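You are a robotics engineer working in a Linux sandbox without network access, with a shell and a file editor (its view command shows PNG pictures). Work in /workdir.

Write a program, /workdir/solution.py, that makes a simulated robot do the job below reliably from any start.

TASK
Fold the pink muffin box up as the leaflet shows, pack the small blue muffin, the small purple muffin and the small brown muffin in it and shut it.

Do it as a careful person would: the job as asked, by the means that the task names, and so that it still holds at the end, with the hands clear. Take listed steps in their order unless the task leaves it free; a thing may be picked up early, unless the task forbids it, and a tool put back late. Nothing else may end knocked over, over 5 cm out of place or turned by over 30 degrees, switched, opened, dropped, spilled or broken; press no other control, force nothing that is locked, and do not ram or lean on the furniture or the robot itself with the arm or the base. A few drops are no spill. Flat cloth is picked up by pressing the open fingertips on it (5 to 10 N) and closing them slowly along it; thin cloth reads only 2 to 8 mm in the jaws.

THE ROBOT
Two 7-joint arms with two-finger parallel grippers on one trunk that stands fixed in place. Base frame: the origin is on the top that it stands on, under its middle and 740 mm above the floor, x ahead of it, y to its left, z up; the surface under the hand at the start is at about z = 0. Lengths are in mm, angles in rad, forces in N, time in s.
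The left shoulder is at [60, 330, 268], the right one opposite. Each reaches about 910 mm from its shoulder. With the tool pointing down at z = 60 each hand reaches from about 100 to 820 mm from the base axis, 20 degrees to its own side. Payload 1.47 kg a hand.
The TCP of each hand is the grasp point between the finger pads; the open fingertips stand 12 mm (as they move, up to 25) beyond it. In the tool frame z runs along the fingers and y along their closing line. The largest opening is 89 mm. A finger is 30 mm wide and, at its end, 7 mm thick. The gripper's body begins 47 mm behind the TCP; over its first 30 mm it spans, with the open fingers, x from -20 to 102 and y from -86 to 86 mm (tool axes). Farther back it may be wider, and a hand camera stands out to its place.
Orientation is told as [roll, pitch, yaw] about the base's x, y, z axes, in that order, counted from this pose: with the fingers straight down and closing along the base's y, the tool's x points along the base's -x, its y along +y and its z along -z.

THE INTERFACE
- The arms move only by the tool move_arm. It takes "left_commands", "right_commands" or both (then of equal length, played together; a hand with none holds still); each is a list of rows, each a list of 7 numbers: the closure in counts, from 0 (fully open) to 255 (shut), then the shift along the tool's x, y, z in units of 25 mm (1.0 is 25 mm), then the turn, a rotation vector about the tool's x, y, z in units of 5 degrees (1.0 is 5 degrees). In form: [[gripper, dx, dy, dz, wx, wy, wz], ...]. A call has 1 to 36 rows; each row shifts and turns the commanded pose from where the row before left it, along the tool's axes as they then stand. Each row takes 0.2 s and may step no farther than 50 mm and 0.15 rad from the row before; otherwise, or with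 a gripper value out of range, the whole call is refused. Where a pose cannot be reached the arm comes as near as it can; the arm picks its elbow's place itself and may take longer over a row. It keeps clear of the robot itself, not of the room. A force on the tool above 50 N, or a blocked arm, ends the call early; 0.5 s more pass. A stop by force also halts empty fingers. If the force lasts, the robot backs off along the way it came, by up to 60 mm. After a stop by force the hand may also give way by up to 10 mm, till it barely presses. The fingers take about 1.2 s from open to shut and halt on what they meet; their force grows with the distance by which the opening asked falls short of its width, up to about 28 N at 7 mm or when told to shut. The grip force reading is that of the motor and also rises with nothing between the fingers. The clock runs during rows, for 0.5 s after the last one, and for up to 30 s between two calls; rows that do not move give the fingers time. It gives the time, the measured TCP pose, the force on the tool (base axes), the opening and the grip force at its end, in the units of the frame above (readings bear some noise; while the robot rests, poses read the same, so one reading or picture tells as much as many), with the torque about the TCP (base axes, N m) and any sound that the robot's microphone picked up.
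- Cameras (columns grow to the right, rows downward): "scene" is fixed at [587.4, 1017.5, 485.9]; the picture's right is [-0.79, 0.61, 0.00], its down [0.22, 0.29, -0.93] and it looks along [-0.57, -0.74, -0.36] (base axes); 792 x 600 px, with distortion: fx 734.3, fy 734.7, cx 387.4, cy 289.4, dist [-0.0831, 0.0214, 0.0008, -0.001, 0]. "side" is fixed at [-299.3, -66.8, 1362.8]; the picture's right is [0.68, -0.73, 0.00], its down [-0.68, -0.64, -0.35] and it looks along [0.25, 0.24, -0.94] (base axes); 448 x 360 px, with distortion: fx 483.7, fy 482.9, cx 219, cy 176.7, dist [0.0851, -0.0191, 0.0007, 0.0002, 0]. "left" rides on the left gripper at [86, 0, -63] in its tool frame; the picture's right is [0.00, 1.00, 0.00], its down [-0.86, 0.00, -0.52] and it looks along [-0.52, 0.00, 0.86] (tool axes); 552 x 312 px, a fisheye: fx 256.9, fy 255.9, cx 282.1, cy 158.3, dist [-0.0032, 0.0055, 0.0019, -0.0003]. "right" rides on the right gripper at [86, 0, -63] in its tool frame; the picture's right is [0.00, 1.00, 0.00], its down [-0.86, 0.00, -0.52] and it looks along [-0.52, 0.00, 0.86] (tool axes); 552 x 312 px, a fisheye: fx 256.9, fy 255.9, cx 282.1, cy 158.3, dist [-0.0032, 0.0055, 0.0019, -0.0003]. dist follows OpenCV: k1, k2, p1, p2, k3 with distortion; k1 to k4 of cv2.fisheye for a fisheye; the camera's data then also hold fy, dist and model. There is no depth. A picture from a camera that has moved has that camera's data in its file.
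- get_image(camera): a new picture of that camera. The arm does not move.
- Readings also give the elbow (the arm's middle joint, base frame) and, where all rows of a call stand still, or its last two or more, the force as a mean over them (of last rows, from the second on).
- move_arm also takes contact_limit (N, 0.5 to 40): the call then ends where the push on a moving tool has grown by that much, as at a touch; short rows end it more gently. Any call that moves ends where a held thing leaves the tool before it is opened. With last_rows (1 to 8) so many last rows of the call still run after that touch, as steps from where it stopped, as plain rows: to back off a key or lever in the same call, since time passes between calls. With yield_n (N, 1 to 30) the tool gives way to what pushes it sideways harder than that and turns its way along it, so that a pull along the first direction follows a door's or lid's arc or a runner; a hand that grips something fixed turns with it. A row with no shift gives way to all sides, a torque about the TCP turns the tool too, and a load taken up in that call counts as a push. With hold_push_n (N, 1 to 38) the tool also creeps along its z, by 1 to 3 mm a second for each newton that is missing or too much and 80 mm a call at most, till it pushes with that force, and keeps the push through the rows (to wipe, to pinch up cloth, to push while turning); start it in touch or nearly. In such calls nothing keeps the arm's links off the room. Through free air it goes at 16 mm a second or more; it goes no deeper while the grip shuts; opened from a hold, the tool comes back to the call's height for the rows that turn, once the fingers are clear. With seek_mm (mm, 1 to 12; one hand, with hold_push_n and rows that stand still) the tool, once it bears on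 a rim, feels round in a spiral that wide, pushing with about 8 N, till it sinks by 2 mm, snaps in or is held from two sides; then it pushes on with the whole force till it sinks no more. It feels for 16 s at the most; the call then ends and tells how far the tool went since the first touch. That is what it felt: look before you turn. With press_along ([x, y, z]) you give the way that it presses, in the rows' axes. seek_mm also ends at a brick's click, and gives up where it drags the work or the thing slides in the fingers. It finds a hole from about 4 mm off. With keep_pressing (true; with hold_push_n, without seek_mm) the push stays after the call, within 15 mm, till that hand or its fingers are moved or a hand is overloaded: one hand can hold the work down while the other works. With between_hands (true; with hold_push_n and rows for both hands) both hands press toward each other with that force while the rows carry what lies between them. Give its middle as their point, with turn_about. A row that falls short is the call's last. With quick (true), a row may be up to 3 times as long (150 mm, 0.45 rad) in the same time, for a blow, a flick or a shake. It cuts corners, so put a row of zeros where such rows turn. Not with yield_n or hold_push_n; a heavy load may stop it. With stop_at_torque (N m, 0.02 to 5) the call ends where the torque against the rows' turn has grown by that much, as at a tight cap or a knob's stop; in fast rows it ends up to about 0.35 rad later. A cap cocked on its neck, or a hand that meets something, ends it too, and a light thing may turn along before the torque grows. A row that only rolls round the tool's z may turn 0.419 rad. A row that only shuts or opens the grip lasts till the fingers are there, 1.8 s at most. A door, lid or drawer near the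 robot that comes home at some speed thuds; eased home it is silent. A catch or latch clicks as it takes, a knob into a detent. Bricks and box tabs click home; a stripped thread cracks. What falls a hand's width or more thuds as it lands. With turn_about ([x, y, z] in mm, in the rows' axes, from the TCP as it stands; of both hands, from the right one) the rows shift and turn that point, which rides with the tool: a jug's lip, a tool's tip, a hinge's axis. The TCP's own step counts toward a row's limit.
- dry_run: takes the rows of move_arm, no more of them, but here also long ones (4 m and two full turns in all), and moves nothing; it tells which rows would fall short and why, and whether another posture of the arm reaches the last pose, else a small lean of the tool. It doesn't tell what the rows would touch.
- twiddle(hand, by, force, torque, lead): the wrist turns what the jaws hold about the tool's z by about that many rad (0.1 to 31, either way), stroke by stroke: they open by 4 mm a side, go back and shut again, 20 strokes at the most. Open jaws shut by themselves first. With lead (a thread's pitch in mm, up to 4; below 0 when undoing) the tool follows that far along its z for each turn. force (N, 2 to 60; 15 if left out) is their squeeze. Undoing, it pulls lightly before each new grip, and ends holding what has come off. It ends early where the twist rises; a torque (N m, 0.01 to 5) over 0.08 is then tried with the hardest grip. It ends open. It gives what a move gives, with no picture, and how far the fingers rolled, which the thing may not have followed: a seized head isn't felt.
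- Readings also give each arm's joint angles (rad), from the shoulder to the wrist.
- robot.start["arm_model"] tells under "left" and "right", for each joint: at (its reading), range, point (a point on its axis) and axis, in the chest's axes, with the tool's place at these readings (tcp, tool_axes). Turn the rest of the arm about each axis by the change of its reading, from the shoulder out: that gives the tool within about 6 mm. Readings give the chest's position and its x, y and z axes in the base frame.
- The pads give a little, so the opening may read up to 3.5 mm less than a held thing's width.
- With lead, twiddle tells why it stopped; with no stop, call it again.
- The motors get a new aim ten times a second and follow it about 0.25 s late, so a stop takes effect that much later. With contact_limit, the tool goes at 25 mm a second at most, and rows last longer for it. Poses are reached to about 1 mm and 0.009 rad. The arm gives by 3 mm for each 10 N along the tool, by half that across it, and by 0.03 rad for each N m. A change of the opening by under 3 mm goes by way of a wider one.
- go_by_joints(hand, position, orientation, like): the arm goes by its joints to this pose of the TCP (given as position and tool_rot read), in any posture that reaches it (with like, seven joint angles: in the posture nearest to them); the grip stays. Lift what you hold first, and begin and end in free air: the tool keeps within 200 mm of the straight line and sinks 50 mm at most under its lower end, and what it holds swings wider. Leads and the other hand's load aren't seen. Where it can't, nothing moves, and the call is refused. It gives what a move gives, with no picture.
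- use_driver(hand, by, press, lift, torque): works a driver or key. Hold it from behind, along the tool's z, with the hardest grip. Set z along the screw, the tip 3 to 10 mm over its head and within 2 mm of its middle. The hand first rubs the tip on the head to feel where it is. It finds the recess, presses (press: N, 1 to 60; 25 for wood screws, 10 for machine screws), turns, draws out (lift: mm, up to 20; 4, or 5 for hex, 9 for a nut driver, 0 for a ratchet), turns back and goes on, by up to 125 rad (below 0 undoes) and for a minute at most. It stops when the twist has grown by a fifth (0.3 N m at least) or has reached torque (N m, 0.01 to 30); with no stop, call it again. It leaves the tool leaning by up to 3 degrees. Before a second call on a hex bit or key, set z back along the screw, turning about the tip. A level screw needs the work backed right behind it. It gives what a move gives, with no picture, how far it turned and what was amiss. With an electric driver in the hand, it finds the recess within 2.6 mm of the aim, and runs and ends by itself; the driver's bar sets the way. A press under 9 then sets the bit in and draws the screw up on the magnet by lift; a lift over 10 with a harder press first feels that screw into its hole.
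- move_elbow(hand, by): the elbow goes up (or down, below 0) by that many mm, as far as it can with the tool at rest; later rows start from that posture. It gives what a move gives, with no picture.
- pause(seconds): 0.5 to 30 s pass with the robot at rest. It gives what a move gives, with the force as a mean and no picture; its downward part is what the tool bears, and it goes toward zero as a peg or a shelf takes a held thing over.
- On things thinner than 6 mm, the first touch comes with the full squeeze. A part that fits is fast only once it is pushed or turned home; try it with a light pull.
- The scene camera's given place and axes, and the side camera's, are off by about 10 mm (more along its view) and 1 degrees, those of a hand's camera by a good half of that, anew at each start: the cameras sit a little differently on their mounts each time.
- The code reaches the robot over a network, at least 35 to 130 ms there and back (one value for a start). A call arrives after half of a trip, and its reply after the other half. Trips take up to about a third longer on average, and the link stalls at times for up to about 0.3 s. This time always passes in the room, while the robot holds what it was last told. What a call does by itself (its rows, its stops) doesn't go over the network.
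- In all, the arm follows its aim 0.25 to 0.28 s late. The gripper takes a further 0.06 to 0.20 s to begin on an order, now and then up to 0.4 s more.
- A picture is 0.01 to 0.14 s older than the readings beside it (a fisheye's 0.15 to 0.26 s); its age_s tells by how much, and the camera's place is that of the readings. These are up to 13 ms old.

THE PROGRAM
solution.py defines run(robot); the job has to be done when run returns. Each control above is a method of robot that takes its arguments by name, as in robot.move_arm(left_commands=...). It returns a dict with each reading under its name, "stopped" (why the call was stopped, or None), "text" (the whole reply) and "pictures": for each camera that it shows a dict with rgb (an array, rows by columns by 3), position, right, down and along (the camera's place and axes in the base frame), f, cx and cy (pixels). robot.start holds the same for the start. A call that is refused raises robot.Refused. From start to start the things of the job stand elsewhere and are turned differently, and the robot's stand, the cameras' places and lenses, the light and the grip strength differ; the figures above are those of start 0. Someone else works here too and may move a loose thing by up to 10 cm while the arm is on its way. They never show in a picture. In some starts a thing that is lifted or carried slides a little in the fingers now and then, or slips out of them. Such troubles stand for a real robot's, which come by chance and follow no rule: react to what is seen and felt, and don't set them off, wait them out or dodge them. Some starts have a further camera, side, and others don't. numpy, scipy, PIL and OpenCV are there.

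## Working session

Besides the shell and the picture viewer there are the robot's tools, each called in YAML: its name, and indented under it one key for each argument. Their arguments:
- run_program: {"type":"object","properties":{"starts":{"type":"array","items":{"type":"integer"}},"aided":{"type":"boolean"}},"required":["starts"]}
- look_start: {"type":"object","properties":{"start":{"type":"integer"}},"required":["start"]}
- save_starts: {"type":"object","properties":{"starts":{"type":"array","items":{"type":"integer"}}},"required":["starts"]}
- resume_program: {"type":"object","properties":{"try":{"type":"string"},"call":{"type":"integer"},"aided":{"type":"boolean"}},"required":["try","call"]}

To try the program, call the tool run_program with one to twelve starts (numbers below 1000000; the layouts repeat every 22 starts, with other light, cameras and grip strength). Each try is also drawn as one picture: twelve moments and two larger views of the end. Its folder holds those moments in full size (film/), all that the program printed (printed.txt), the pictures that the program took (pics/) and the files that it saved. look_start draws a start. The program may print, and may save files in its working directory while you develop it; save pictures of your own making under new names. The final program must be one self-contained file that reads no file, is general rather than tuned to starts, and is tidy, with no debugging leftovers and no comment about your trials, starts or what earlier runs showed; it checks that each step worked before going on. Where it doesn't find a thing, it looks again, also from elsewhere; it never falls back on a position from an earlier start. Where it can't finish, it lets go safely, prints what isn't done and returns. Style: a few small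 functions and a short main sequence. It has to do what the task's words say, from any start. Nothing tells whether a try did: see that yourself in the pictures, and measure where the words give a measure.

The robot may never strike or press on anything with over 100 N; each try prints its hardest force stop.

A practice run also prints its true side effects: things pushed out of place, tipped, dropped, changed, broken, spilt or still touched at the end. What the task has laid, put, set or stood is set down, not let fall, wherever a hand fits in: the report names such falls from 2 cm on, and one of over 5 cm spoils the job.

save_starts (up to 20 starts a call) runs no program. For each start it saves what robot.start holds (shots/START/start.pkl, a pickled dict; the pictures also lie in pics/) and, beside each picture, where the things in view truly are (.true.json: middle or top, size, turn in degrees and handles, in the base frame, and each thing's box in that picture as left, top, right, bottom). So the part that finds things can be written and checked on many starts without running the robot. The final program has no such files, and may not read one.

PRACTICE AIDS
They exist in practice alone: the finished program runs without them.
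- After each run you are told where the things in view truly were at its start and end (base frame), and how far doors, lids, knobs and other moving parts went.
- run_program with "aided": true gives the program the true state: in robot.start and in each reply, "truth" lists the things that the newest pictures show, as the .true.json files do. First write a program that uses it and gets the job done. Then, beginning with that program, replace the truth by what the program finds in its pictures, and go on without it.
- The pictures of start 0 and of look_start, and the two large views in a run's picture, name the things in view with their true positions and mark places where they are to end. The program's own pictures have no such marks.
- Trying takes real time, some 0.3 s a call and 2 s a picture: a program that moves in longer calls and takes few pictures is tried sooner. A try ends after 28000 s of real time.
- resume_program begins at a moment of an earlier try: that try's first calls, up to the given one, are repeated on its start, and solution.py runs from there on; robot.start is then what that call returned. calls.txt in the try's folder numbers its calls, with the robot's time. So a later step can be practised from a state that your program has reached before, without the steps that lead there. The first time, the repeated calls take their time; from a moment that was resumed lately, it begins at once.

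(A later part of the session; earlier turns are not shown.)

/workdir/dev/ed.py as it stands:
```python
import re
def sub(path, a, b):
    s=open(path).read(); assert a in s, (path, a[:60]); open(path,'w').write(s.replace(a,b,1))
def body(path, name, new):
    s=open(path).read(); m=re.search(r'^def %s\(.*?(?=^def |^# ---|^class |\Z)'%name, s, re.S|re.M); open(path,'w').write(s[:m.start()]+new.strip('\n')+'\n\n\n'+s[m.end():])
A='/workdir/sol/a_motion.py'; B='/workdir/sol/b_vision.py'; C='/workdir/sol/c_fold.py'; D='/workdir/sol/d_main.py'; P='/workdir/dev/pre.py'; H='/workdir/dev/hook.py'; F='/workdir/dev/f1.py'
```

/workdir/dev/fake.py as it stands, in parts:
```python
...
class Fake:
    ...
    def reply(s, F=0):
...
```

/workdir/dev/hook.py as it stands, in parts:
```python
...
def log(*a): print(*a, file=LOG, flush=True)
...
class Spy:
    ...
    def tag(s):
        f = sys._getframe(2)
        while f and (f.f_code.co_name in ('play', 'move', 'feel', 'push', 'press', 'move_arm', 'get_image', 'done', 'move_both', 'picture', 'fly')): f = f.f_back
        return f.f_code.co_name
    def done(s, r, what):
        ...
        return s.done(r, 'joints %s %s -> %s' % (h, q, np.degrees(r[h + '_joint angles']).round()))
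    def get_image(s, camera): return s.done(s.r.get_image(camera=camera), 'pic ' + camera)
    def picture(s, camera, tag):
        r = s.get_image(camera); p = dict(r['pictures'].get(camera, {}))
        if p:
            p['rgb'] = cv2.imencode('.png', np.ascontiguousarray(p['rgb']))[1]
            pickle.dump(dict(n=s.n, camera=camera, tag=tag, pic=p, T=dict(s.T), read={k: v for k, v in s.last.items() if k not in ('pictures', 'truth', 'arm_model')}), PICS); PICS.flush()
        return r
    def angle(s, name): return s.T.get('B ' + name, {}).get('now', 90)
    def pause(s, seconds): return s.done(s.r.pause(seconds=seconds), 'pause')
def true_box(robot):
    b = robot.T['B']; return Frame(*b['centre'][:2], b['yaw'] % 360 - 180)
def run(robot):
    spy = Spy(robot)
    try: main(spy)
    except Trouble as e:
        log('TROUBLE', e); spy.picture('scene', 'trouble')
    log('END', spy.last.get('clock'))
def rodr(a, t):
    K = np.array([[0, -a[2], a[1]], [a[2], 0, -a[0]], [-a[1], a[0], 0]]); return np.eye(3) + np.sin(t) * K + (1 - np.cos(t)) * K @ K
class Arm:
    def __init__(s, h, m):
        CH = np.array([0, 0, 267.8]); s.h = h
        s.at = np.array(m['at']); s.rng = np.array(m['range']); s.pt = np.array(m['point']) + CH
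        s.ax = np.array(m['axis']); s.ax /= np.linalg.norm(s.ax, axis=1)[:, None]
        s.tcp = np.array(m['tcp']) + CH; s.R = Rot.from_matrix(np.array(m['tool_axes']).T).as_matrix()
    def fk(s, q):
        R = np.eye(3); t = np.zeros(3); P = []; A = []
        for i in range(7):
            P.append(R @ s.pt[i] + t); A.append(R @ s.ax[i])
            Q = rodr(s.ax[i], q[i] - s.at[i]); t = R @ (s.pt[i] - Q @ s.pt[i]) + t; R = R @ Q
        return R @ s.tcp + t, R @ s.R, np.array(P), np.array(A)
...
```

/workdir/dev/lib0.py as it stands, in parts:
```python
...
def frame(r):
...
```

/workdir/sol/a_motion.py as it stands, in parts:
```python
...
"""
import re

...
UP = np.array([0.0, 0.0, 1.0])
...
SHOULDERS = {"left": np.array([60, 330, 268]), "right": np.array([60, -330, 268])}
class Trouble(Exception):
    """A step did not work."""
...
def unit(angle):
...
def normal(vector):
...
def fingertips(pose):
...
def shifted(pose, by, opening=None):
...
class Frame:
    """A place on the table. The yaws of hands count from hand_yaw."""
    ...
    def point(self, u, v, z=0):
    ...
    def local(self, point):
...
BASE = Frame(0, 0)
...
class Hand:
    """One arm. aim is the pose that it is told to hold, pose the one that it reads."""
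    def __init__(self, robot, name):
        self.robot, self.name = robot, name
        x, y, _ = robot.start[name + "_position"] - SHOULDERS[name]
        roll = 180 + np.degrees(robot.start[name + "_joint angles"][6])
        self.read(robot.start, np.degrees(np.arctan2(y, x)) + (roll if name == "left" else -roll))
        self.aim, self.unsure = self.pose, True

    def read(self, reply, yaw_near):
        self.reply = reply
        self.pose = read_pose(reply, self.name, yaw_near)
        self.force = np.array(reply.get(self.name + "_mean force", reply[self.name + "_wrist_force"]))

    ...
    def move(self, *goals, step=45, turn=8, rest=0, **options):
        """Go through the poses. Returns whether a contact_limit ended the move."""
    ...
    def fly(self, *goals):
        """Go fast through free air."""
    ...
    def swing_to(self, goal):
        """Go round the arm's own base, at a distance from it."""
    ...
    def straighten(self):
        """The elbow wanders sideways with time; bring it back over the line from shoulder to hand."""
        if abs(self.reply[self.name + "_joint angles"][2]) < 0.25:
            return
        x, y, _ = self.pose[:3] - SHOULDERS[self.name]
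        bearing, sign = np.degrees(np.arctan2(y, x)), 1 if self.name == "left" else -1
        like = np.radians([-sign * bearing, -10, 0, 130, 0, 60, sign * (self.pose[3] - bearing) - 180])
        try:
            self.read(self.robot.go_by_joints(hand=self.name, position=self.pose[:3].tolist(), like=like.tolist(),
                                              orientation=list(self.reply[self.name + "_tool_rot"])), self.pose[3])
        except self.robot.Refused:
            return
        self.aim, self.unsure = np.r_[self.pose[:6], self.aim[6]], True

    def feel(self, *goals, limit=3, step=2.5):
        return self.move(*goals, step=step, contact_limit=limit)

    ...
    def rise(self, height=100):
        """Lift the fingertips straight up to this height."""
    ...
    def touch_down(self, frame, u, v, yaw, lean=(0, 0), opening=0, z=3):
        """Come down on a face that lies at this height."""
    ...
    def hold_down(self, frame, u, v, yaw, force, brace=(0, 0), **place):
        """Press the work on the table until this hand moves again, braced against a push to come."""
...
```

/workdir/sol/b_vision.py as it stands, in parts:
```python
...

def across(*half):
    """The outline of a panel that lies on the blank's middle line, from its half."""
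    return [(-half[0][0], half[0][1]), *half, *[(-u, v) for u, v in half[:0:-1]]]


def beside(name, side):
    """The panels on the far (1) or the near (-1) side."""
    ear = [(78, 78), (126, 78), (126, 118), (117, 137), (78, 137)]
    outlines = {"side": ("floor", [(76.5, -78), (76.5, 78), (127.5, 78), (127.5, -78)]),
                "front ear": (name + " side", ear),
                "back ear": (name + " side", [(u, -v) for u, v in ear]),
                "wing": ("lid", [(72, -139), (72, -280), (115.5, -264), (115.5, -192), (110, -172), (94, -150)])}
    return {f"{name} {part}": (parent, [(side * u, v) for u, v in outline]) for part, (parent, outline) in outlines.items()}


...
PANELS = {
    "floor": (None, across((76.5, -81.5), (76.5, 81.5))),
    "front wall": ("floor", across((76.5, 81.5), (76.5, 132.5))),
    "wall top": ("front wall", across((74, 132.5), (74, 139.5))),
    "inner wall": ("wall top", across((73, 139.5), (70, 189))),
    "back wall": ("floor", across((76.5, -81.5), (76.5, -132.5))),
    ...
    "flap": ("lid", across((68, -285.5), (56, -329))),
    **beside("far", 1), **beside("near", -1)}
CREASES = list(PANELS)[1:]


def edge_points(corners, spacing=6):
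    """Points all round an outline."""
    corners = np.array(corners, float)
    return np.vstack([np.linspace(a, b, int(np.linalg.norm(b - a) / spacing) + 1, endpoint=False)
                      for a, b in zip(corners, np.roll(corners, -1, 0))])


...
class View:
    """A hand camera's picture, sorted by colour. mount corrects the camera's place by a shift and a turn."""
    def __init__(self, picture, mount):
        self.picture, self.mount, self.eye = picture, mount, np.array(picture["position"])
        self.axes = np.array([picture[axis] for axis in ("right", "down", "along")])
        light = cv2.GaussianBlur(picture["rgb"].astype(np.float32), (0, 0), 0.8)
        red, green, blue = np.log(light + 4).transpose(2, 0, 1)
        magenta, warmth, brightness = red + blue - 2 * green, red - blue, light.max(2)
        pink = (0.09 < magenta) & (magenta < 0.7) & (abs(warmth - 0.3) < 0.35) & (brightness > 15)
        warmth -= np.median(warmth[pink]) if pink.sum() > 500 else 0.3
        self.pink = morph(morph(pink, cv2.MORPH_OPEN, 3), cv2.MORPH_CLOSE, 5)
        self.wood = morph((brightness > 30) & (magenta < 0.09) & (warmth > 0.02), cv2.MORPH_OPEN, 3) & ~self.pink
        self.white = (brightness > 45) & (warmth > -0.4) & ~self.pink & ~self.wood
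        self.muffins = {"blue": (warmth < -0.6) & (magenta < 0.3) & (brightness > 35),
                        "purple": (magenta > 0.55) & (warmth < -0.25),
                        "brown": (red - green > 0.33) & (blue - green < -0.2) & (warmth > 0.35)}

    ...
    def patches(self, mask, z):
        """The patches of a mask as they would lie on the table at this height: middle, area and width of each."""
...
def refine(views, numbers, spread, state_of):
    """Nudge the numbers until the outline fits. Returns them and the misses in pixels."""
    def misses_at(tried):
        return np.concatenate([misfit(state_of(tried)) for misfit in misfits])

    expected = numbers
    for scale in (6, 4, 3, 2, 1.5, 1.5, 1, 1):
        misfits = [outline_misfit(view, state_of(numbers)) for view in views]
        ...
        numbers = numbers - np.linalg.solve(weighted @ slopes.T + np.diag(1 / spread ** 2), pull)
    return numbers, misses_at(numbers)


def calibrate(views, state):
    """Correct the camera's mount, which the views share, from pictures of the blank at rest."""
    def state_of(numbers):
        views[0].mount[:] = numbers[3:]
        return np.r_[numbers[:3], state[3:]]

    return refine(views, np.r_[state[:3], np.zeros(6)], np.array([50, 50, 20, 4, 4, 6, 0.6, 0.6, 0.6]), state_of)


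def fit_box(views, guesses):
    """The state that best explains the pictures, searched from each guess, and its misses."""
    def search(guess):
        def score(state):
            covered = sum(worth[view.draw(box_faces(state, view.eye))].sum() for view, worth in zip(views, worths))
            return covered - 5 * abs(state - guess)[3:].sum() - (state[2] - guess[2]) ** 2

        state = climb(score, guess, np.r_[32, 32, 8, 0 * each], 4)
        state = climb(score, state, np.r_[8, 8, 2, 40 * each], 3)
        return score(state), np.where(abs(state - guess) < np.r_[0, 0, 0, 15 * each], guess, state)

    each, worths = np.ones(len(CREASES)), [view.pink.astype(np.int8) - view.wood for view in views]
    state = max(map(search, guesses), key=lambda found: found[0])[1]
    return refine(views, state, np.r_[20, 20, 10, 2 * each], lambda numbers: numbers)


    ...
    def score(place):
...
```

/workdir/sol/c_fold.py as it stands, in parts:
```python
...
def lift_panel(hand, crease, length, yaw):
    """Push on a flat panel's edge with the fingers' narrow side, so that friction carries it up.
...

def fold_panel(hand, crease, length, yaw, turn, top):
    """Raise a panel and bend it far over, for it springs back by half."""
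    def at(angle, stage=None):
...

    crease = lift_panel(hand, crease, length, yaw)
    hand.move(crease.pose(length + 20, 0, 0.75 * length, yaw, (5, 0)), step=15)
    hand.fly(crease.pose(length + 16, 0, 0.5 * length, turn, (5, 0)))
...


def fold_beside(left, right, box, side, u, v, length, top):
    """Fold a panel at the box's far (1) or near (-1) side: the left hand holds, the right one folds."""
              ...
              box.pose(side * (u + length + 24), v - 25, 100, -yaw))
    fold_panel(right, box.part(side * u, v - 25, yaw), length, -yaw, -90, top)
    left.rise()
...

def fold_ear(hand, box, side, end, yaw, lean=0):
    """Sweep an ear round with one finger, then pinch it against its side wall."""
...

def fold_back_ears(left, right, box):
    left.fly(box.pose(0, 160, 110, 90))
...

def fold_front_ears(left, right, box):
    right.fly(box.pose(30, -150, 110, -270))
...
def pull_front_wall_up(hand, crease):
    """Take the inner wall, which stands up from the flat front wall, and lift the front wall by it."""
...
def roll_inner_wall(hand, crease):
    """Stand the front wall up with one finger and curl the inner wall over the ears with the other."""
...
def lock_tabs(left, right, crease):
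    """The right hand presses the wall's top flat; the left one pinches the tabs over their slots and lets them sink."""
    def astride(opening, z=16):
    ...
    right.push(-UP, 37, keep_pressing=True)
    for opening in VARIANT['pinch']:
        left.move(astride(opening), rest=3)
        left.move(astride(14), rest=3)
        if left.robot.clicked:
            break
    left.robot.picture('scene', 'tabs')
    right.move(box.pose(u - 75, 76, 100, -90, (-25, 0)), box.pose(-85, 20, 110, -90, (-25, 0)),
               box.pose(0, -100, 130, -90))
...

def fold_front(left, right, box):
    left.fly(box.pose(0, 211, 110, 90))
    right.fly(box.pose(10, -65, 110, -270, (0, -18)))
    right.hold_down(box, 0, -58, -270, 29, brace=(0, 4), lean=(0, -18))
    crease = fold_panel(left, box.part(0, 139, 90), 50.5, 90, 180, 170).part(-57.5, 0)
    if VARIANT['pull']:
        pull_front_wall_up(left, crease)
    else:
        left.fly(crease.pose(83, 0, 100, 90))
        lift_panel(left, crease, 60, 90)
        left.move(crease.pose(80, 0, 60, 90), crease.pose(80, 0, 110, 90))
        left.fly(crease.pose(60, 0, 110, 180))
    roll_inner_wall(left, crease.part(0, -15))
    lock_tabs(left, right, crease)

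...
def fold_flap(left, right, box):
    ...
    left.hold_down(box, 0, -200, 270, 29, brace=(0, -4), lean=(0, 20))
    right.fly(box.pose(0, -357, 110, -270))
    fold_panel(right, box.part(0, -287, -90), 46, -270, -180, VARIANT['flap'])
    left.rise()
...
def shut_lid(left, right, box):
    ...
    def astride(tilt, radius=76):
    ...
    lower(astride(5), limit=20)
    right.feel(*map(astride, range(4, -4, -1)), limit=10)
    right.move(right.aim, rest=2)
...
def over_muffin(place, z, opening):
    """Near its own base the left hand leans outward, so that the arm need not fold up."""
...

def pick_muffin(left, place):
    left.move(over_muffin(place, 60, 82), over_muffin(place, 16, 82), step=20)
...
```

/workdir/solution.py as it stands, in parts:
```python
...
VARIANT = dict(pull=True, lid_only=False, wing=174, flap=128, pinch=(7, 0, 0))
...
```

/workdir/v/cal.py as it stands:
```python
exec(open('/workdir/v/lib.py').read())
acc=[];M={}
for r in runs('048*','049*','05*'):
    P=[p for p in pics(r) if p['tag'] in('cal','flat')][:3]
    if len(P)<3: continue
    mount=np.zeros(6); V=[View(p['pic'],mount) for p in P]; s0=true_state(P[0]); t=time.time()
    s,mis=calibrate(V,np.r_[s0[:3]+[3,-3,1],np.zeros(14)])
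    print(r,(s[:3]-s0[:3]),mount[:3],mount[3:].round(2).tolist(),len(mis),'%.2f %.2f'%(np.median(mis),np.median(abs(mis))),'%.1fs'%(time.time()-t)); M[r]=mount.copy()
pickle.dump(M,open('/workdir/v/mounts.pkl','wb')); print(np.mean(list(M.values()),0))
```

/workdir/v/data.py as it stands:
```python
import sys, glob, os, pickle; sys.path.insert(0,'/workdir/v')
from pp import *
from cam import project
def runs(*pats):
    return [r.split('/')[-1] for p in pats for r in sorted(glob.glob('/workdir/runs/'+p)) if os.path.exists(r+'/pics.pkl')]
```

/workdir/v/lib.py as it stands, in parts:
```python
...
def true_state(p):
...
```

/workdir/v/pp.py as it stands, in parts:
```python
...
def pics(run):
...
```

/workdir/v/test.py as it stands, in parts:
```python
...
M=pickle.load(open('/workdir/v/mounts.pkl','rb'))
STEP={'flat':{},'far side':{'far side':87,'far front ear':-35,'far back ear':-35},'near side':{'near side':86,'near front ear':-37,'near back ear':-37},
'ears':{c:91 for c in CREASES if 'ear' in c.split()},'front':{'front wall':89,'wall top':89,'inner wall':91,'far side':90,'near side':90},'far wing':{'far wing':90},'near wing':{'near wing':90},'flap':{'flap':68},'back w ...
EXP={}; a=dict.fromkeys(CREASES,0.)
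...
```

```bash
cd /workdir; cp -r sol /workdir/dev/sol052; cat > /tmp/e.py <<'E'
import sys; sys.path.insert(0,'/workdir/dev')
from ed import *
# motion
sub(A,'''        self.robot, self.name = robot, name
''','''        self.robot, self.name, self.mount, self.clicks = robot, name, np.zeros(6), 0
''')
sub(A,'''        self.reply = reply
''','''        self.reply = reply
        self.clicks += str(reply.get("heard")).count("click")
''')
sub(A,'''    def feel(self''','''    def look(self):
        self.straighten()
        return View(self.robot.get_image(camera=self.name)["pictures"][self.name], self.mount)

    def feel(self''')
s=open(A).read()
s+='''
    def let_go(self):
        """Set down what the fingers carry, open them and rise."""
        if self.pose[6] > max(self.aim[6] + 2, 40):
            self.feel(shifted(self.aim, (8 - fingertips(self.pose)[2]) * UP), step=5)
        self.move(shifted(self.aim, 0, opening=min(self.pose[6] + 14, 80) if self.pose[6] > 1.5 else 0), rest=2)
        self.rise(130)
'''
open(A,'w').write(s)
# vision
sub(B,'''        self.muffins = {"blue": (warmth < -0.6) & (magenta < 0.3) & (brightness > 35),
                        "purple": (magenta > 0.55) & (warmth < -0.25),
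                        "brown": (red - green > 0.33) & (blue - green < -0.2) & (warmth > 0.35)}''','''        self.muffins = {"blue": (red - green < -0.2) & (blue - green > 0.1) & (brightness > 35),
                        "purple": (red - green > 0.1) & (blue - green > 0.28),
                        "brown": (red - green > 0.34) & (blue - green < -0.22)}''')
sub(B,'''            return covered - 5 * abs(state - guess)[3:].sum() - (state[2] - guess[2]) ** 2
''','''            bends = abs(state - guess)[3:]
            return covered - 5 * bends.sum() - 50 * np.count_nonzero(bends) - (state[2] - guess[2]) ** 2
''')
sub(B,'''        return score(state), np.where(abs(state - guess) < np.r_[0, 0, 0, 15 * each], guess, state)
''','''        return score(state), state
''')
sub(B,'Returns them and the misses in pixels.','Returns them and the share of the outline that does.')
sub(B,'    return numbers, misses_at(numbers)\n','    return numbers, np.sum(abs(misses_at(numbers)) < 2.5) / max(len(misses), 100)\n')
sub(B,'searched from each guess, and its misses.','searched from each guess, and how well it does.')
# folding
sub(C,'def fold_panel(hand, crease, length, yaw, turn, top):\n    """Raise a panel and bend it far over, for it springs back by half."""','def fold_panel(hand, crease, length, yaw, turn, top, now):\n    """Raise a panel, unless it stands up now, and bend it to the angle top, for it springs back by half."""')
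sub(C,'''    crease = lift_panel(hand, crease, length, yaw)
    hand.move(crease.pose(length + 20''','''    if now < 22:
        crease = lift_panel(hand, crease, length, yaw)
    hand.move(crease.pose(length + 20''')
sub(C,'def fold_beside(left, right, box, side, u, v, length, top):','def fold_beside(left, right, box, side, u, v, length, top, now):')
sub(C,'length, -yaw, -90, top)','length, -yaw, -90, top, now)')
sub(C,'def fold_ear(hand','''def fold_side(left, right, box, name):
    fold_beside(left, right, box, SIDES[name], 76.5, 20, 51, 164, box.angles[name + " side"])


def fold_wing(left, right, box, name):
    fold_beside(left, right, box, SIDES[name], 72, -188, 43.5, 174, box.angles[name + " wing"])


def fold_ear(hand''')
body(C,'fold_back_ears','''
def fold_ears(left, right, box):
    left.fly(box.pose(0, 160, 110, 90))
    left.hold_down(box, 0, 160, 90, 15)
    right.fly(box.pose(0, -110, 110, -90))
    fold_ear(right, box, -1, -1, -90, lean=12)
    fold_ear(right, box, 1, -1, -90)
    left.rise()
    right.fly(box.pose(30, -150, 110, -270))
    right.hold_down(box, 30, -150, -270, 15)
    left.fly(box.pose(100, 110, 110, 90))
    fold_ear(left, box, 1, 1, 90)
    fold_ear(left, box, -1, 1, 90)
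    right.rise()
''')
body(C,'fold_front_ears','')
sub(C,'''    for opening in VARIANT['pinch']:
        left.move(astride(opening), rest=3)
        left.move(astride(14), rest=3)
        if left.robot.clicked:
            break
    left.robot.picture('scene', 'tabs')
''','''    for opening in (7, 0, 0):
        left.move(astride(opening), rest=3)
        left.move(astride(14), rest=3)
        if left.clicks + right.clicks > 1:
            break
''')
body(C,'fold_front','''
def fold_front(left, right, box):
    left.fly(box.pose(0, 211, 110, 90))
    right.fly(box.pose(10, -65, 110, -270, (0, -18)))
    right.hold_down(box, 0, -58, -270, 29, brace=(0, 4), lean=(0, -18))
    crease = box.part(0, 81.5, 90)
    if box.angles["front wall"] < 20:
        crease = fold_panel(left, crease.part(57.5, 0), 50.5, 90, 180, 170, box.angles["inner wall"]).part(-57.5, 0)
        pull_front_wall_up(left, crease)
    else:
        left.fly(crease.pose(90, 0, 130, 180))
    roll_inner_wall(left, crease.part(0, -15))
    lock_tabs(left, right, crease)
''')
sub(C,"fold_panel(right, box.part(0, -287, -90), 46, -270, -180, VARIANT['flap'])","fold_panel(right, box.part(0, -285.5, -90), 43.5, -270, -180, 132, box.angles[\"flap\"])")
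sub(C,"right.fly(box.pose(0, -357, 110, -270))","right.fly(box.pose(0, -353, 110, -270))")
sub(C,'range(4, -4, -1)','range(4, -3, -1)')
s=open(C).read(); s=s[:s.index('def pick_muffin')]
s+='''def pick_muffin(left, colour, place):
    """Close in on a muffin by sight and lift it."""
    left.swing_to(over_muffin(place, 120, 82))
    for _ in range(5):
        seen = find_muffins(left.look()).get(colour)
        if seen is None:
            raise Trouble(f"the {colour} muffin is not where it was")
        centred, place = np.linalg.norm(seen - place) < 5 and fingertips(left.pose)[2] < 80, seen
        if centred:
            break
        left.move(over_muffin(place, 66, 82), step=20, rest=1)
    left.move(over_muffin(place, 46, 82), step=20)
    if left.feel(over_muffin(place, 16, 82), limit=4, step=5):
        raise Trouble(f"a finger came down on something beside the {colour} muffin")
    left.move(over_muffin(place, 16, 46), rest=4)
    left.move(shifted(left.aim, 70 * UP), step=20)


def free_spot(taken):
    """A place in the box, with the hand's yaw, that is clear of the muffins in it."""
    def room(spot):
        return min([np.linalg.norm(spot[:2] - other) for other in taken] + [59])

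    return max(np.array([(32, 22, 180), (-32, 22, 180), (0, -33, 90), (42, -28, 180), (-42, -28, 180), (0, 30, 90),
                         (45, 0, 180), (-45, 0, 180)]), key=room)


def set_muffin(left, box, u, v, yaw):
    def check_hold():
        if not 47.5 < left.pose[6] < 62:
            raise Trouble("no muffin is between the fingers")

    lean = np.hypot(*left.aim[4:6]) * unit(yaw - 180)
    check_hold()
    left.swing_to(box.pose(u, v, 88, yaw, lean, 46))
    check_hold()
    left.move(box.pose(u, v, 56, yaw, lean, 46), step=15)
    left.feel(box.pose(u, v, 11, yaw, lean, 46), limit=2.5, step=3)
    left.move(shifted(left.aim, 0, opening=61), rest=3)
    left.rise(110)


# --------------------------------------------------- making room on the table

def push_leaflet(hand, leaflet):
    """Push the leaflet's stand away by its foot."""
    x, y, _ = leaflet.origin
    hand.move(*[BASE.pose(x - 44, y, z, 0, opening=80) for z in (290, 20)])
    hand.move(BASE.pose(max(x - 44, 470), y, 20, 0, opening=80), step=18)
    hand.feel(BASE.pose(502, y, 20, 0, opening=80), limit=5, step=5)
    hand.move(BASE.pose(400, y, 110, 0, opening=80))


def pull_leaflet(hand, leaflet, home):
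    """Hook the fingers behind the leaflet's top edge and draw it home."""
    def hook(frame, u, z):
        return frame.pose(u, 0, z, 0, (-30, 0), 70)

    hand.move(hook(leaflet, 156, 290), step=30)
    hand.feel(hook(leaflet, 174, 280), hook(leaflet, 174, 250), limit=10, step=5)
    hand.move(hook(home, 186, 250), step=14, turn=2)
    hand.move(hook(home, 196, 252), hook(home, 196, 300))


def drag_blank(hand, box, goal):
    """One stroke toward the goal with the open fingertips pressed on the blank. Returns how far they went."""
    way = goal.origin - box.origin
    along = box.axes.T @ normal(way)
    u, v, _ = -35 * along
    yaw = (np.degrees(np.arctan2(along[1], along[0])) + 90) % 180 - 90
    if hand.name == "left":
        v, yaw = max(v, -115 - box.origin[1]), yaw + 180 * (yaw < 30)
    else:
        yaw -= 180 * (yaw > 30)
    u = max(u, (165 - box.point(0, v)[0]) / box.axes[0, 0])
    hand.touch_down(box, u, v, yaw, opening=70)
    start = hand.pose[:2]
    end = start + normal(way)[:2] * min(1.15 * np.linalg.norm(way), (112 - u) / 0.35, 230)
    for _ in range(5):
        hand.move(shifted(hand.aim, -2.2 * UP))
        if not hand.feel(np.r_[end, hand.aim[2:]], limit=14, step=5):
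            break
    hand.move(shifted(hand.aim, 20 * UP), step=10)
    return hand.pose[:2] - start


def push_box(left, box, x, y):
    """Push the shut box by its far wall until that is at x, and on the way toward y."""
    left.fly(box.pose(99, 0, 110, 0, opening=70))
    left.move(box.pose(99, 0, 26, 0, opening=70))
    aside = 0.35 * (box.origin[0] + 76 - x)
    left.move(BASE.pose(x + 23, box.origin[1] + np.clip(y - box.origin[1], -aside, aside), 26, 0, opening=70),
              step=14, turn=2)
    left.move(shifted(left.aim, [10, 0, 0]), shifted(left.aim, [10, 0, 90]))
'''
import re
s=re.sub(r'\n{4,}','\n\n\n',s)
open(C,'w').write('\n\n'+s.lstrip('\n'))
sub(B,'def across(','SIDES = {"far": 1, "near": -1}\n\n\ndef across(')
sub(B,'def beside(name, side):\n    """The panels on the far (1) or the near (-1) side."""','def beside(name):\n    """The panels on the side that is far from the robot or near to it."""')
sub(B,'''    return {f"{name} {part}": (parent, [(side * u, v) for u, v in outline]) for part, (parent, outline) in outlines.items()}''','''    return {f"{name} {part}": (parent, [(SIDES[name] * u, v) for u, v in outline])
            for part, (parent, outline) in outlines.items()}''')
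sub(B,'**beside("far", 1), **beside("near", -1)','**beside("far"), **beside("near")')
sub(B,'def edge_points','''class Box(Frame):
    """The box's frame with the angle of each crease."""

    def __init__(self, state):
        super().__init__(*state[:3])
        self.state, self.angles = state, dict(zip(CREASES, state[3:]))


def edge_points''')
E
python3 /tmp/e.py
cat > sol/d_main.py <<'E'


# ----------------------------------------------------------------- the job

EARS = {f"{side} {end} ear": 91 for side in SIDES for end in ("front", "back")}
FRONT = {"front wall": 89, "wall top": 89, "inner wall": 91, "far side": 90, "near side": 90}
SPRUNG = {"back wall": 50, "lid": 50}
SHUT = {"back wall": 88, "lid": 93, "flap": 86}


class Job:
    """The hands, and what they have seen and done so far."""

    def __init__(self, robot):
        self.left, self.right = Hand(robot, "left"), Hand(robot, "right")
        self.folded, self.muffins = dict.fromkeys(CREASES, 0), {}
        self.box = self.blank_y = self.work = self.leaflet_home = None

    def attempt(self, action, *arguments):
        """Whether the action ran to its end; if not, the hands get clear."""
        try:
            action(*arguments)
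            return True
        except Trouble as trouble:
            print("Again:", trouble)
            self.right.let_go()
            self.left.let_go()
            return False

    # ---- looking

    def survey_muffins(self):
        found = {}
        for x, y, yaw in ((280, 520, 180), (400, 430, 180), (150, 640, 250), (300, 620, 150)):
            self.left.swing_to(BASE.pose(x, y, 290, yaw))
            found = {**find_muffins(self.left.look()), **found}
            if len(found) == 3:
                self.muffins = found
                return
        raise Trouble("not all muffins are to be seen")

    def see_leaflet(self, hand, near):
        guesses = [(near.origin[0] + x, near.origin[1] + y, near.yaw) for x in (-50, 30) for y in (-130, 0, 130)]
        for y in (0, 70, -70):
            hand.fly(BASE.pose(max(near.origin[0] - 25, 280), near.origin[1] + y, 300, 0, (15, 0), 70))
            leaflet = find_leaflet(hand.look(), guesses)
            if leaflet:
                return leaflet
        raise Trouble("the leaflet is not to be seen")

    def see_box(self, hand, poses, outcomes=()):
        """Look from one pose after another until the box is made out, as it was or with one of the outcomes."""
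        guesses = [np.r_[self.box.state[:3], list({**self.folded, **outcome}.values())] for outcome in ({}, *outcomes)]
        fits = []
        for pose in poses:
            hand.fly(pose)
            view = hand.look()
            fits.append((*fit_box([view], guesses), view))
            if fits[-1][1] > 0.85:
                break
        state, share, view = max(fits, key=lambda fit: fit[1])
        if share < 0.55:
            raise Trouble("the box cannot be made out")
        self.box = Box(state)
        return view

    def park_right(self):
        right = self.right
        if right.aim[0] < 330:
            right.fly(BASE.pose(340, right.aim[1] - 50, 120, right.aim[3]))
        y = np.interp(self.work.origin[1], (-135, -10), (-435, -252))
        right.fly(BASE.pose(430, y, 105, np.clip(right.aim[3], -200, -45)))
        right.straighten()

    def look(self, *outcomes, v=-40):
        """Look at the box with the left hand; only a view along it shows how the lid's wings stand."""
        x, y, _ = self.box.point(0, v)
        poses = [BASE.pose(max(x + 85, 235), max(y, -170), 215, 180), self.box.pose(0, v - 10, 215, 270),
                 BASE.pose(max(x + 85, 235), max(y, -170), 300, 180)]
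        self.park_right()
        return self.see_box(self.left, poses[v < -150:], outcomes)

    # ---- steps

    def find_things(self):
        self.left.rise(290)
        self.right.rise(290)
        self.survey_muffins()
        self.work = Frame(335, np.clip(min(y for _, y in self.muffins.values()) - 420, -135, -10))
        for y in (self.right.aim[1], 100, -150):
            self.right.move(BASE.pose(280, y, 290, 0, (25, 0)), rest=2)
            view = self.right.look()
            self.leaflet_home = find_leaflet(view, [(x, y, 0) for x in (230, 330) for y in (-240, -80, 80, 240)])
            middle, area, _ = max(view.patches(view.pink, 0), key=lambda patch: patch[1], default=(0, 0, 0))
            if self.leaflet_home and area > 30000:
                guess = np.r_[middle + (0, 55), np.zeros(1 + len(CREASES))]
                self.box = Box(fit_box([view], [guess])[0])
                self.blank_y = self.box.origin[1]
                return
        raise Trouble("the blank or the leaflet is not to be seen")

    def hand_for(self, y):
        """The hand whose base lies farther from this place; the other one gets out of its way."""
        if y > -50:
            return self.right
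        self.right.fly(BASE.pose(400, -540, 290, -45))
        self.left.swing_to(BASE.pose(320, 100, 290, 0))
        return self.left

    def move_leaflet_away(self):
        leaflet = self.leaflet_home
        hand = self.hand_for(leaflet.origin[1])
        for _ in range(3):
            self.attempt(push_leaflet, hand, leaflet)
            leaflet = self.see_leaflet(hand, Frame(505, leaflet.origin[1]))
            if min(leaflet.point(0, v)[0] for v in (-210, 210)) > 475:
                return hand
        raise Trouble("the leaflet does not make room")

    def make_room(self):
        """Push the leaflet away and draw the blank out to where both hands reach it."""
        hand = self.move_leaflet_away()
        for _ in range(10):
            x, y, _ = self.box.point(0, -60)
            pose = (BASE.pose(max(x + 85, 235), max(y, -170), 215, 180) if hand is self.left
                    else BASE.pose(max(x + 45, 235), y, 205, 0, (30, 0)))
            self.see_box(hand, [pose, shifted(pose, [0, 40, 85])])
            if np.linalg.norm(self.work.origin - self.box.origin) < 25:
                break
            self.box = Box(self.box.state + np.r_[0.85 * drag_blank(hand, self.box, self.work), 0, np.zeros(len(CREASES))])
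        else:
            raise Trouble("the blank does not slide")
        if hand is self.right:
            hand.fly(BASE.pose(400, -150, 130, -20))
            self.park_right()
            self.left.swing_to(BASE.pose(420, 100, 215, 180))

    def calibrate_camera(self):
        self.park_right()
        for _ in range(3):
            views = []
            for v, yaw in ((130, 270), (-45, 90)):
                self.left.fly(self.box.pose(0, v, 215, yaw))
                views.append(self.left.look())
            self.left.mount[:] = 0
            views.append(self.look(v=-60))
            numbers, share = calibrate(views, np.r_[self.box.state[:3], np.zeros(len(CREASES))])
            self.box = Box(np.r_[numbers[:3], np.zeros(len(CREASES))])
            if share > 0.85:
                return
        raise Trouble("the pictures of the blank do not agree")

    def fold(self, action, result, *arguments, v=-40, slack=18, misses=()):
        """Repeat the action until the creases are seen to stand at the angles of the result."""
        for _ in range(4):
            self.attempt(action, self.left, self.right, self.box, *arguments)
            self.look(result, *misses, v=v)
            if all(self.box.angles[crease] > angle - slack for crease, angle in result.items()):
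                self.folded.update(result)
                return
        raise Trouble("these creases do not stay folded: " + ", ".join(result))

    def carry(self, x, y, v=-40):
        goal = Frame(x, y)
        for _ in range(4):
            if np.linalg.norm(goal.origin - self.box.origin) < 12 and abs(self.box.yaw) < 4:
                return
            if self.attempt(carry, self.left, self.box, goal):
                self.box = Box(np.r_[x, y, 0, self.box.state[3:]])
            self.look(v=v)
        raise Trouble("the box does not follow the hand")

    def fold_sides(self):
        for name in SIDES:
            self.fold(fold_side, {name + " side": 86, name + " front ear": -36, name + " back ear": -36}, name)
            if name == "far":
                self.carry(*self.work.origin[:2])

    def fold_ears(self):
        self.fold(fold_ears, EARS, v=-20, slack=30)

    def fold_front(self):
        halfway = [{"inner wall": 90}, {"front wall": 35, "inner wall": 90}, {"front wall": 60, "wall top": 30, "inner wall": 100}]
        self.fold(fold_front, FRONT, v=0, slack=22, misses=halfway)

    def fold_lid_flaps(self):
        y = min(228, min(y for _, y in self.muffins.values()) - 155)
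        self.carry(335, y, v=-120)
        self.fold(fold_wing, {"far wing": 90}, "far", v=-185, slack=7)
        self.carry(np.clip(200 + np.sqrt(max(235 ** 2 - (y + 120) ** 2, 0)), 335, 405), y, v=-120)
        self.fold(fold_wing, {"near wing": 90}, "near", v=-185, slack=7)
        self.fold(fold_flap, {"flap": 70}, v=-120, slack=15)

    def raise_back_wall(self):
        self.fold(raise_back_wall, {"back wall": 35}, v=40, slack=12)

    def pack_muffins(self):
        for _ in range(9):
            self.muffins.update(seen := find_muffins(self.look(v=40)))
            inside = {colour: local for colour, place in seen.items()
                      if abs(local := self.box.local(np.r_[place, 0])[:2]).max() < 70}
            if len(inside) == 3:
                return
            colour = min((colour for colour in self.muffins if colour not in inside or np.hypot(*inside[colour]) < 20),
                         key=lambda colour: np.linalg.norm(self.muffins[colour] - SHOULDERS["left"][:2]))
            inside.pop(colour, None)
            if not (self.attempt(pick_muffin, self.left, colour, self.muffins[colour])
                    and self.attempt(set_muffin, self.left, self.box, *free_spot(inside.values()))):
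                self.left.rise(290)
                self.survey_muffins()
        raise Trouble("a muffin does not stay in the fingers")

    def shut_lid(self):
        self.fold(shut_lid, SHUT, v=0, slack=9, misses=[SPRUNG])

    def put_leaflet_back(self):
        home = self.leaflet_home
        push_box(self.left, self.box, min(home.point(0, v)[0] for v in (-210, 210)) - 18, self.blank_y)
        self.box = Box(np.r_[self.left.pose[:2] - (109, 0), self.box.state[2:]])
        self.look(SPRUNG, v=0)
        if self.box.angles["lid"] < 84:
            print("The lid has come open again.")
        hand = self.left if home.origin[1] > -50 else self.right
        if hand is self.right:
            self.left.fly(BASE.pose(330, 330, 300, 180))
        leaflet = Frame(505, home.origin[1])
        for _ in range(4):
            leaflet = self.see_leaflet(hand, leaflet)
            if np.linalg.norm(leaflet.point(96, 0) - home.point(96, 0)) < 30 and abs(leaflet.yaw - home.yaw) < 20:
                return
            if self.attempt(pull_leaflet, hand, leaflet, home):
                leaflet = home
        raise Trouble("the leaflet does not come back to its place")


def run(robot):
    job = Job(robot)
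    steps = [job.find_things, job.make_room, job.calibrate_camera, job.fold_sides, job.fold_ears, job.fold_front,
             job.fold_lid_flaps, job.raise_back_wall, job.pack_muffins, job.shut_lid, job.put_leaflet_back]
    try:
        while steps:
            steps[0]()
            steps.pop(0)
        print("The box is folded, packed and shut.")
    except (Trouble, robot.Refused) as trouble:
        print(f"Stopped: {trouble}. Not done:", ", ".join(step.__name__.replace("_", " ") for step in steps))
        for hand in (job.right, job.left):
            with suppress(Trouble, robot.Refused):
                hand.let_go()
E
sed -i 's/^import re$/import re\nfrom contextlib import suppress/' sol/a_motion.py
python3 - <<'E'
import sys; sys.path.insert(0,'/workdir/dev')
from ed import *
s=open(H).read()
a=s.index("    def get_image(s, camera)"); b=s.index("def rodr")
s=s[:a]+'''    def get_image(s, camera):
        r = s.done(s.r.get_image(camera=camera), 'pic ' + camera); p = dict(r['pictures'].get(camera, {}))
        if p:
            p['rgb'] = cv2.imencode('.png', np.ascontiguousarray(p['rgb']))[1]
            pickle.dump(dict(n=s.n, camera=camera, tag=s.tag(), pic=p, T=dict(s.T), read={k: v for k, v in s.last.items() if k not in ('pictures', 'truth', 'arm_model')}), PICS); PICS.flush()
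        return r
    def pause(s, seconds): return s.done(s.r.pause(seconds=seconds), 'pause')
_TN = {c: 'B ' + c.replace('far', 'left').replace('near', 'right').replace('wing', 'lid wing').replace('flap', 'lid flap') for c in CREASES}
_run, _fit, _print, _fl, _fm, _cal = run, fit_box, print, find_leaflet, find_muffins, calibrate
def print(*a, **k):
    if 'file' not in k: log('PRINT', *a); SPY.T and SPY.get_image('scene')
    _print(*a, **k)
def fit_box(views, guesses):
    st, q = _fit(views, guesses); T = SPY.T
    if 'B' in T:
        b = T['B']; tr = np.array([*b['centre'][:2], b['yaw'] % 360 - 180] + [T.get(_TN[c], {}).get('now', 0) for c in CREASES]); e = st - tr
        bad = {c: '%.0f/%.0f' % (a, t) for c, a, t in zip(CREASES, st[3:], tr[3:]) if abs(a - t) > 5}
        log('  SEE%s' % ('!' if abs(e[:2]).max() > 4 or abs(e[2]) > 1.5 or bad or q < 0.85 else ''), st[:3], 'err', e[:3], 'q%.2f' % q, bad or '')
    else: log('  SEE%s' % ('!' * int(q < 0.85)), st[:3], st[3:].round().astype(int), 'q%.2f' % q)
    return st, q
def find_leaflet(view, guesses):
    f = _fl(view, guesses); log('  LEAF', f and np.r_[f.point(96, 0)[:2], f.yaw - 90]); return f
def find_muffins(view):
    f = _fm(view); log('  MUF', {c: (p - SPY.T.get('small %s muffin' % c, dict(centre=[0, 0]))['centre'][:2]) for c, p in f.items()}); return f
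def calibrate(views, state):
    n, q = _cal(views, state); log('  CAL', n, 'q%.2f' % q); return n, q
def run(robot):
    global SPY
    SPY = Spy(robot); _run(SPY); log('END', SPY.last.get('clock'))
'''+s[b:]
s=s.replace("'picture', 'fly')","'picture', 'fly', 'look', 'attempt')")
open(H,'w').write(s)
E
cat > dev/mk <<'E'
#!/bin/bash
# dev/mk -> instrumented build; dev/mk final -> the plain program
cd /workdir; if [ "$1" = final ]; then cat sol/*.py > solution.py; else cat sol/*.py dev/hook.py > solution.py; fi; python3 -m py_compile solution.py; python3 -m pyflakes solution.py 2>/dev/null | head
E
dev/mk; python3 v/test.py '052*' 2>&1 | tail -3; grep -n "VARIANT\|\.robot\.\(clicked\|picture\)" sol/*.py; sed -n '/^def fold_beside/,/^def fold_ear(/p' sol/c_fold.py
```

```text
    q=np.mean(abs(mis)<2); R[tag].append(np.r_[e,q,len(mis),time.time()-t])
                                                   ~~~^^^^^
TypeError: object of type 'numpy.float64' has no len()
def fold_beside(left, right, box, side, u, v, length, top, now):
    """Fold a panel at the box's far (1) or near (-1) side: the left hand holds, the right one folds."""
    yaw, lean = 90 * (1 - side), (-22 * side, 0)
    left.fly(box.pose(-15 * side, v + 27, 130, yaw, lean))
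    left.hold_down(box, -7 * side, v + 27, yaw, 29, brace=(4 * side, 0), lean=lean)
    right.fly(box.pose(side * (u + length - 15), v - 75, 110, -90 + 45 * side),
              box.pose(side * (u + length + 24), v - 25, 100, -yaw))
    fold_panel(right, box.part(side * u, v - 25, yaw), length, -yaw, -90, top, now)
    left.rise()
    left.fly(shifted(left.aim, box.way(0, 130, 60)))
    right.rise(150)
    right.straighten()


def fold_side(left, right, box, name):
    fold_beside(left, right, box, SIDES[name], 76.5, 20, 51, 164, box.angles[name + " side"])


def fold_wing(left, right, box, name):
    fold_beside(left, right, box, SIDES[name], 72, -188, 43.5, 174, box.angles[name + " wing"])


def fold_ear(hand, box, side, end, yaw, lean=0):
```

```bash
cd /workdir; cat > /tmp/e.py <<'E'
import sys; sys.path.insert(0,'/workdir/dev')
from ed import *
sub(A,'''        if abs(self.reply[self.name + "_joint angles"][2]) < 0.25:''','''        if abs(self.reply[self.name + "_joint angles"][2]) < 0.25 or fingertips(self.pose)[2] < 100:''')
sub(B,'CREASES = list(PANELS)[1:]\n','CREASES = list(PANELS)[1:]\nFLAT = np.zeros(len(CREASES))\n')
sub(B,'return np.r_[numbers[:3], state[3:]]','return np.r_[numbers[:3], FLAT]')
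sub(B,'def calibrate(views, state):','def calibrate(views, place):')
sub(B,'from pictures of the blank at rest.','from pictures of the flat blank.')
sub(B,'np.r_[state[:3], np.zeros(6)]','np.r_[place, np.zeros(6)]')
sub(B,'''np.r_[32, 32, 8, 0 * each], 4)''','''np.r_[32, 32, 8, FLAT], 4)''')
sub(B,'''np.r_[8, 8, 2, 40 * each], 3)''','''np.r_[8, 8, 2, FLAT + 40], 3)''')
sub(B,'''np.r_[20, 20, 10, 2 * each]''','''np.r_[20, 20, 10, FLAT + 2]''')
sub(B,'each, worths = np.ones(len(CREASES)), [','worths = [')
sub(B,'def find_leaflet','''def find_blank(view):
    """The flat blank, which is the largest pink patch, or None."""
    middle, area, _ = max(view.patches(view.pink, 0), key=lambda patch: patch[1], default=(0, 0, 0))
    if area < 30000:
        return None
    state, share = fit_box([view], [np.r_[middle + (0, 55), 0, FLAT]])
    return Box(np.r_[state[:3], FLAT]) if share > 0.4 else None


def find_leaflet''')
s=open(D).read()
def meth(name,new):
    global s
    m=re.search(r'^    def %s\(.*?(?=^    def |^    # ---|^def |\Z)'%name,s,re.S|re.M); s=s[:m.start()]+(new.strip('\n')+'\n\n' if new else '')+s[m.end():]
meth('survey_muffins','''
    def survey_muffins(self):
        """Look from above for the muffins whose places are not known."""
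        for x, y, yaw in ((280, 520, 180), (400, 430, 180), (150, 640, 250), (300, 620, 150)):
            if len(self.muffins) < 3:
                self.left.rise(290)
                self.left.swing_to(BASE.pose(x, y, 290, yaw))
                self.muffins = {**find_muffins(self.left.look()), **self.muffins}
        if len(self.muffins) < 3:
            raise Trouble("not all muffins are to be seen")
''')
meth('see_box','''
    def see_blank(self, hand, x, y):
        pose = (BASE.pose(max(x + 85, 235), max(y - 60, -170), 215, 180) if hand is self.left
                else BASE.pose(max(x + 45, 235), y - 60, 205, 0, (30, 0)))
        for shift in ([0, 0, 0], [0, 60, 85], [60, 0, 85]):
            hand.fly(shifted(pose, shift))
            if blank := find_blank(hand.look()):
                return blank
        raise Trouble("the blank is not to be seen")
''')
meth('look','''
    def look(self, *outcomes, v=-40):
        """Find the box as it was or with one of the outcomes. Only a view along it shows how the wings stand."""
        x, y, _ = self.box.point(0, v)
        over = BASE.pose(max(x + 85, 235), max(y, -170), 215, 180)
        poses = [over, self.box.pose(0, v - 10, 215, 270), shifted(over, 85 * UP)]
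        guesses = [np.r_[self.box.state[:3], list({**self.folded, **outcome}.values())] for outcome in ({}, *outcomes)]
        self.park_right()
        fits = []
        for pose in poses[1:] if v < -150 else poses:
            self.left.fly(pose)
            view = self.left.look()
            state, share = fit_box([view], guesses)
            fits.append((share, state, view))
            if share > 0.85:
                break
        share, state, view = max(fits, key=lambda fit: fit[0])
        if share < 0.55:
            raise Trouble("the box cannot be made out")
        self.box = Box(state)
        return view
''')
meth('find_things','''
    def find_things(self):
        self.right.rise(290)
        self.survey_muffins()
        self.work = Frame(335, np.clip(min(y for _, y in self.muffins.values()) - 420, -135, -10))
        for y in (self.right.aim[1], 100, -150):
            self.right.move(BASE.pose(280, y, 290, 0, (25, 0)), rest=2)
            view = self.right.look()
            self.leaflet_home = find_leaflet(view, [(x, y, 0) for x in (230, 330) for y in (-240, -80, 80, 240)])
            self.box = self.blank_home = find_blank(view)
            if self.leaflet_home and self.box:
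                return
        raise Trouble("the blank or the leaflet is not to be seen")
''')
meth('make_room','''
    def make_room(self):
        """Push the leaflet away and draw the blank out to where both hands reach it."""
        hand = self.move_leaflet_away()
        place = self.box.origin[:2]
        for _ in range(10):
            self.box = self.see_blank(hand, *place)
            if np.linalg.norm(self.work.origin - self.box.origin) < 25:
                break
            place = self.box.origin[:2] + 0.85 * drag_blank(hand, self.box, self.work)
        else:
            raise Trouble("the blank does not slide")
        if hand is self.right:
            hand.fly(BASE.pose(400, -150, 130, -20))
            self.park_right()
            self.left.swing_to(BASE.pose(420, 100, 215, 180))
''')
meth('calibrate_camera','''
    def calibrate_camera(self):
        self.park_right()
        for _ in range(3):
            views = []
            for u, v, yaw in ((0, 130, 270), (-10, -45, 90), (85, -60, 180)):
                self.left.fly(self.box.pose(u, v, 215, yaw))
                views.append(self.left.look())
            self.box = find_blank(views[-1]) or self.box
            numbers, share = calibrate(views, self.box.state[:3])
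            self.box = Box(np.r_[numbers[:3], FLAT])
            if share > 0.85:
                return
        raise Trouble("the pictures of the blank do not agree")
''')
meth('pack_muffins','''
    def pack_muffins(self):
        for _ in range(9):
            seen = find_muffins(self.look(v=40))
            inside = {colour: local for colour, place in seen.items()
                      if abs(local := self.box.local(np.r_[place, 0])[:2]).max() < 70}
            if len(inside) == 3:
                return
            self.muffins.update(seen)
            self.survey_muffins()
            colour = min((colour for colour in self.muffins if colour not in inside or np.hypot(*inside[colour]) < 20),
                         key=lambda colour: np.linalg.norm(self.muffins[colour] - SHOULDERS["left"][:2]))
            inside.pop(colour, None)
            if self.attempt(pick_muffin, self.left, colour, self.muffins.pop(colour)):
                self.attempt(set_muffin, self.left, self.box, *free_spot(inside.values()))
        raise Trouble("a muffin does not stay in the fingers")
''')
s=s.replace('self.blank_y = self.work','self.blank_home = self.work').replace('self.blank_y)','self.blank_home.origin[1])').replace('v=0, slack=22','v=0, slack=12')
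open(D,'w').write(s)
sub('/workdir/v/test.py',"q=np.mean(abs(mis)<2)","q=mis; mis=[0]")
sub('/workdir/v/cal.py',"calibrate(V,np.r_[s0[:3]+[3,-3,1],np.zeros(14)])","calibrate(V,s0[:3]+[3,-3,1])")
sub('/workdir/v/cal.py',"len(mis),'%.2f %.2f'%(np.median(mis),np.median(abs(mis)))","'%.2f'%mis")
E
python3 /tmp/e.py; dev/mk; cat > /tmp/a.py <<'E'
exec(open('/workdir/v/lib.py').read())
_f=fit_box
def fit_box(v,g):
    s,q=_f(v,g); print('q%.2f'%q,end=''); return s,q
for r in runs('050*'):
    print(r,end=' ')
    for p in pics(r):
        if p['tag'] in('first','drag','flat'):
            b=find_blank(View(p['pic'],np.zeros(6))); print(b and (b.state-true_state(p))[:3].round().astype(int),end=' ')
    print()
E
python3 /tmp/a.py; python3 v/cal.py | tail -4;  python3 v/test3.py '050_start[34]' muffin,packed,'back wall',flat,carried
```

```text
050_start0 q1.00[-3  0  0] q1.00[ 0 -3  0] q1.00[ 1 -3  0] q1.00[ 0 -2  0] q0.99[-2  7  0] 
050_start1 q1.00[-2 -5  0] q0.97[ 0 -6  0] q0.96[ 0 -4  0] q0.99[ 0 -4  0] q0.99[-4  1  0] 
050_start12 q1.00[-4  0  0] q0.91[-2  4  0] q0.90[-1  7  0] q0.87[ 0 10  0] q0.91[1 9 0] q0.89[-2  4  0] 
050_start16 q0.99[ 0  1 -1] q1.00[ 6 -8 -1] q1.00[ 6 -8  0] q1.00[ 6 -8 -1] q1.00[ 6 -8  0] q1.00[ 6 -9  0] 
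050_start2 q1.00[-5 -2 -1] q1.00[-6 -3 -1] q0.98[-6 -3 -1] q0.99[-4 -4 -1] q0.97[ 5 -1 -1] 
050_start3 q1.00[6 5 0] q0.99[ 0 -4  0] q0.98[-1 -3  0] q0.99[-1 -4  0] q1.00[-1 -3  0] q0.99[-1 -5  0] q1.00[-2 -4  0] 
050_start4 q0.94[8 3 0] q0.85[9 2 0] q0.84[7 1 0] q0.78[8 2 1] q0.77[9 2 0] q1.00[ 3 10  0] 
050_start5 q1.00[ 3 -7  1] q0.97[-2  8  0] q0.90[-1  2 -1] q0.90[-1  6 -1] q0.94[-1  5 -1] 
050_start6 q0.97[-12  10  -1] q0.97[-8  8 -1] q1.00[-9  7 -1] q0.99[-8  8 -1] q0.89[3 7 0] 
050_start7 q0.98[-2 -5  0] q0.93[0 0 0] q0.93[ 2 -1  0] q0.94[1 2 0] q0.93[1 3 0] q0.96[1 2 0] 
050_start9 q1.00[12 -9  0] q1.00[13 -8  0] q0.99[12 -7  0] q1.00[12 -6  1] q0.98[ 3 12  0] 
052_start5 [ 0.5 -1.4 -0.1] [-2.8 -0.8 11.1] [0.21, 0.05, 0.69] 0.99 0.6s
052_start6 [ 0.1 -0.8  0.1] [-2.1 -5.5  9.6] [0.5, -0.62, 0.15] 1.00 0.7s
052_start9 [0.9 1.4 0.3] [-2.7  4.3 -4.8] [0.52, -1.18, 0.58] 1.00 0.8s
[-1.3 -0.7  4.4  0.2 -0.3  0.1]
050_start3 flat  bl  [-0.6 -1.5]    pu  [-0.9 -1.3]    br  [ 1.1 -4.6]   
050_start3 carried  bl  [-0.6 -1. ]    pu  [-0.7 -0.5]    br  [ 1.6 -4.4]   
050_start3 carried  bl  [-0.5 -1.5]    pu  [-0.2 -1.8]    br  [ 1.8 -4. ]   
050_start3 back wall  bl  [-0.6 -3.1]    pu  [-0.1 -1.1]    br  [ 2.  -2.3]   
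050_start3 muffin  bl* [-1.3 -4.3]    pu  [-2.3 -2.6]    br  [-6.1 -2.2]   
050_start3 muffin  bl  -              pu* [ 0.1 -1.7]    br  [-3.9 -0.4]   
050_start3 muffin  bl  -              pu  [ 1.4 -2. ]    br* [ 1.2 -1.6]   
050_start3 packed  bl  [ 0.6 -0.4]    pu  [ 0.4 -0.7]    br  [2.2 1. ]     
050_start4 flat  bl  [ 0.  -4.6]    pu  [ 1.4 -4.6]    br  [ 3.4 -2.9]   
050_start4 carried  bl  [ 1.3 -3.7]    pu  [ 1.5 -3.6]    br  [ 3.3 -0.8]   
050_start4 carried  bl  [ 0.1 -2.1]    pu  [ 0.8 -2.3]    br  [ 3.9 -1.2]   
050_start4 back wall  bl  [-0.1 -1.2]    pu  [ 0.5 -1.3]    br  [ 4.7 -0.5]   
050_start4 muffin  bl  -              pu  [-2.5 -1.7]    br* [1.1 6.1]     
050_start4 muffin  bl  [-3.8 -3.3]    pu* [-0.1  1.8]    br  -             
050_start4 muffin  bl* [-0.4  3. ]    pu  -              br  -             
050_start4 packed  bl  [3.  2.4]      pu  [0.  1.7]      br  [2.4 1.2]     
```

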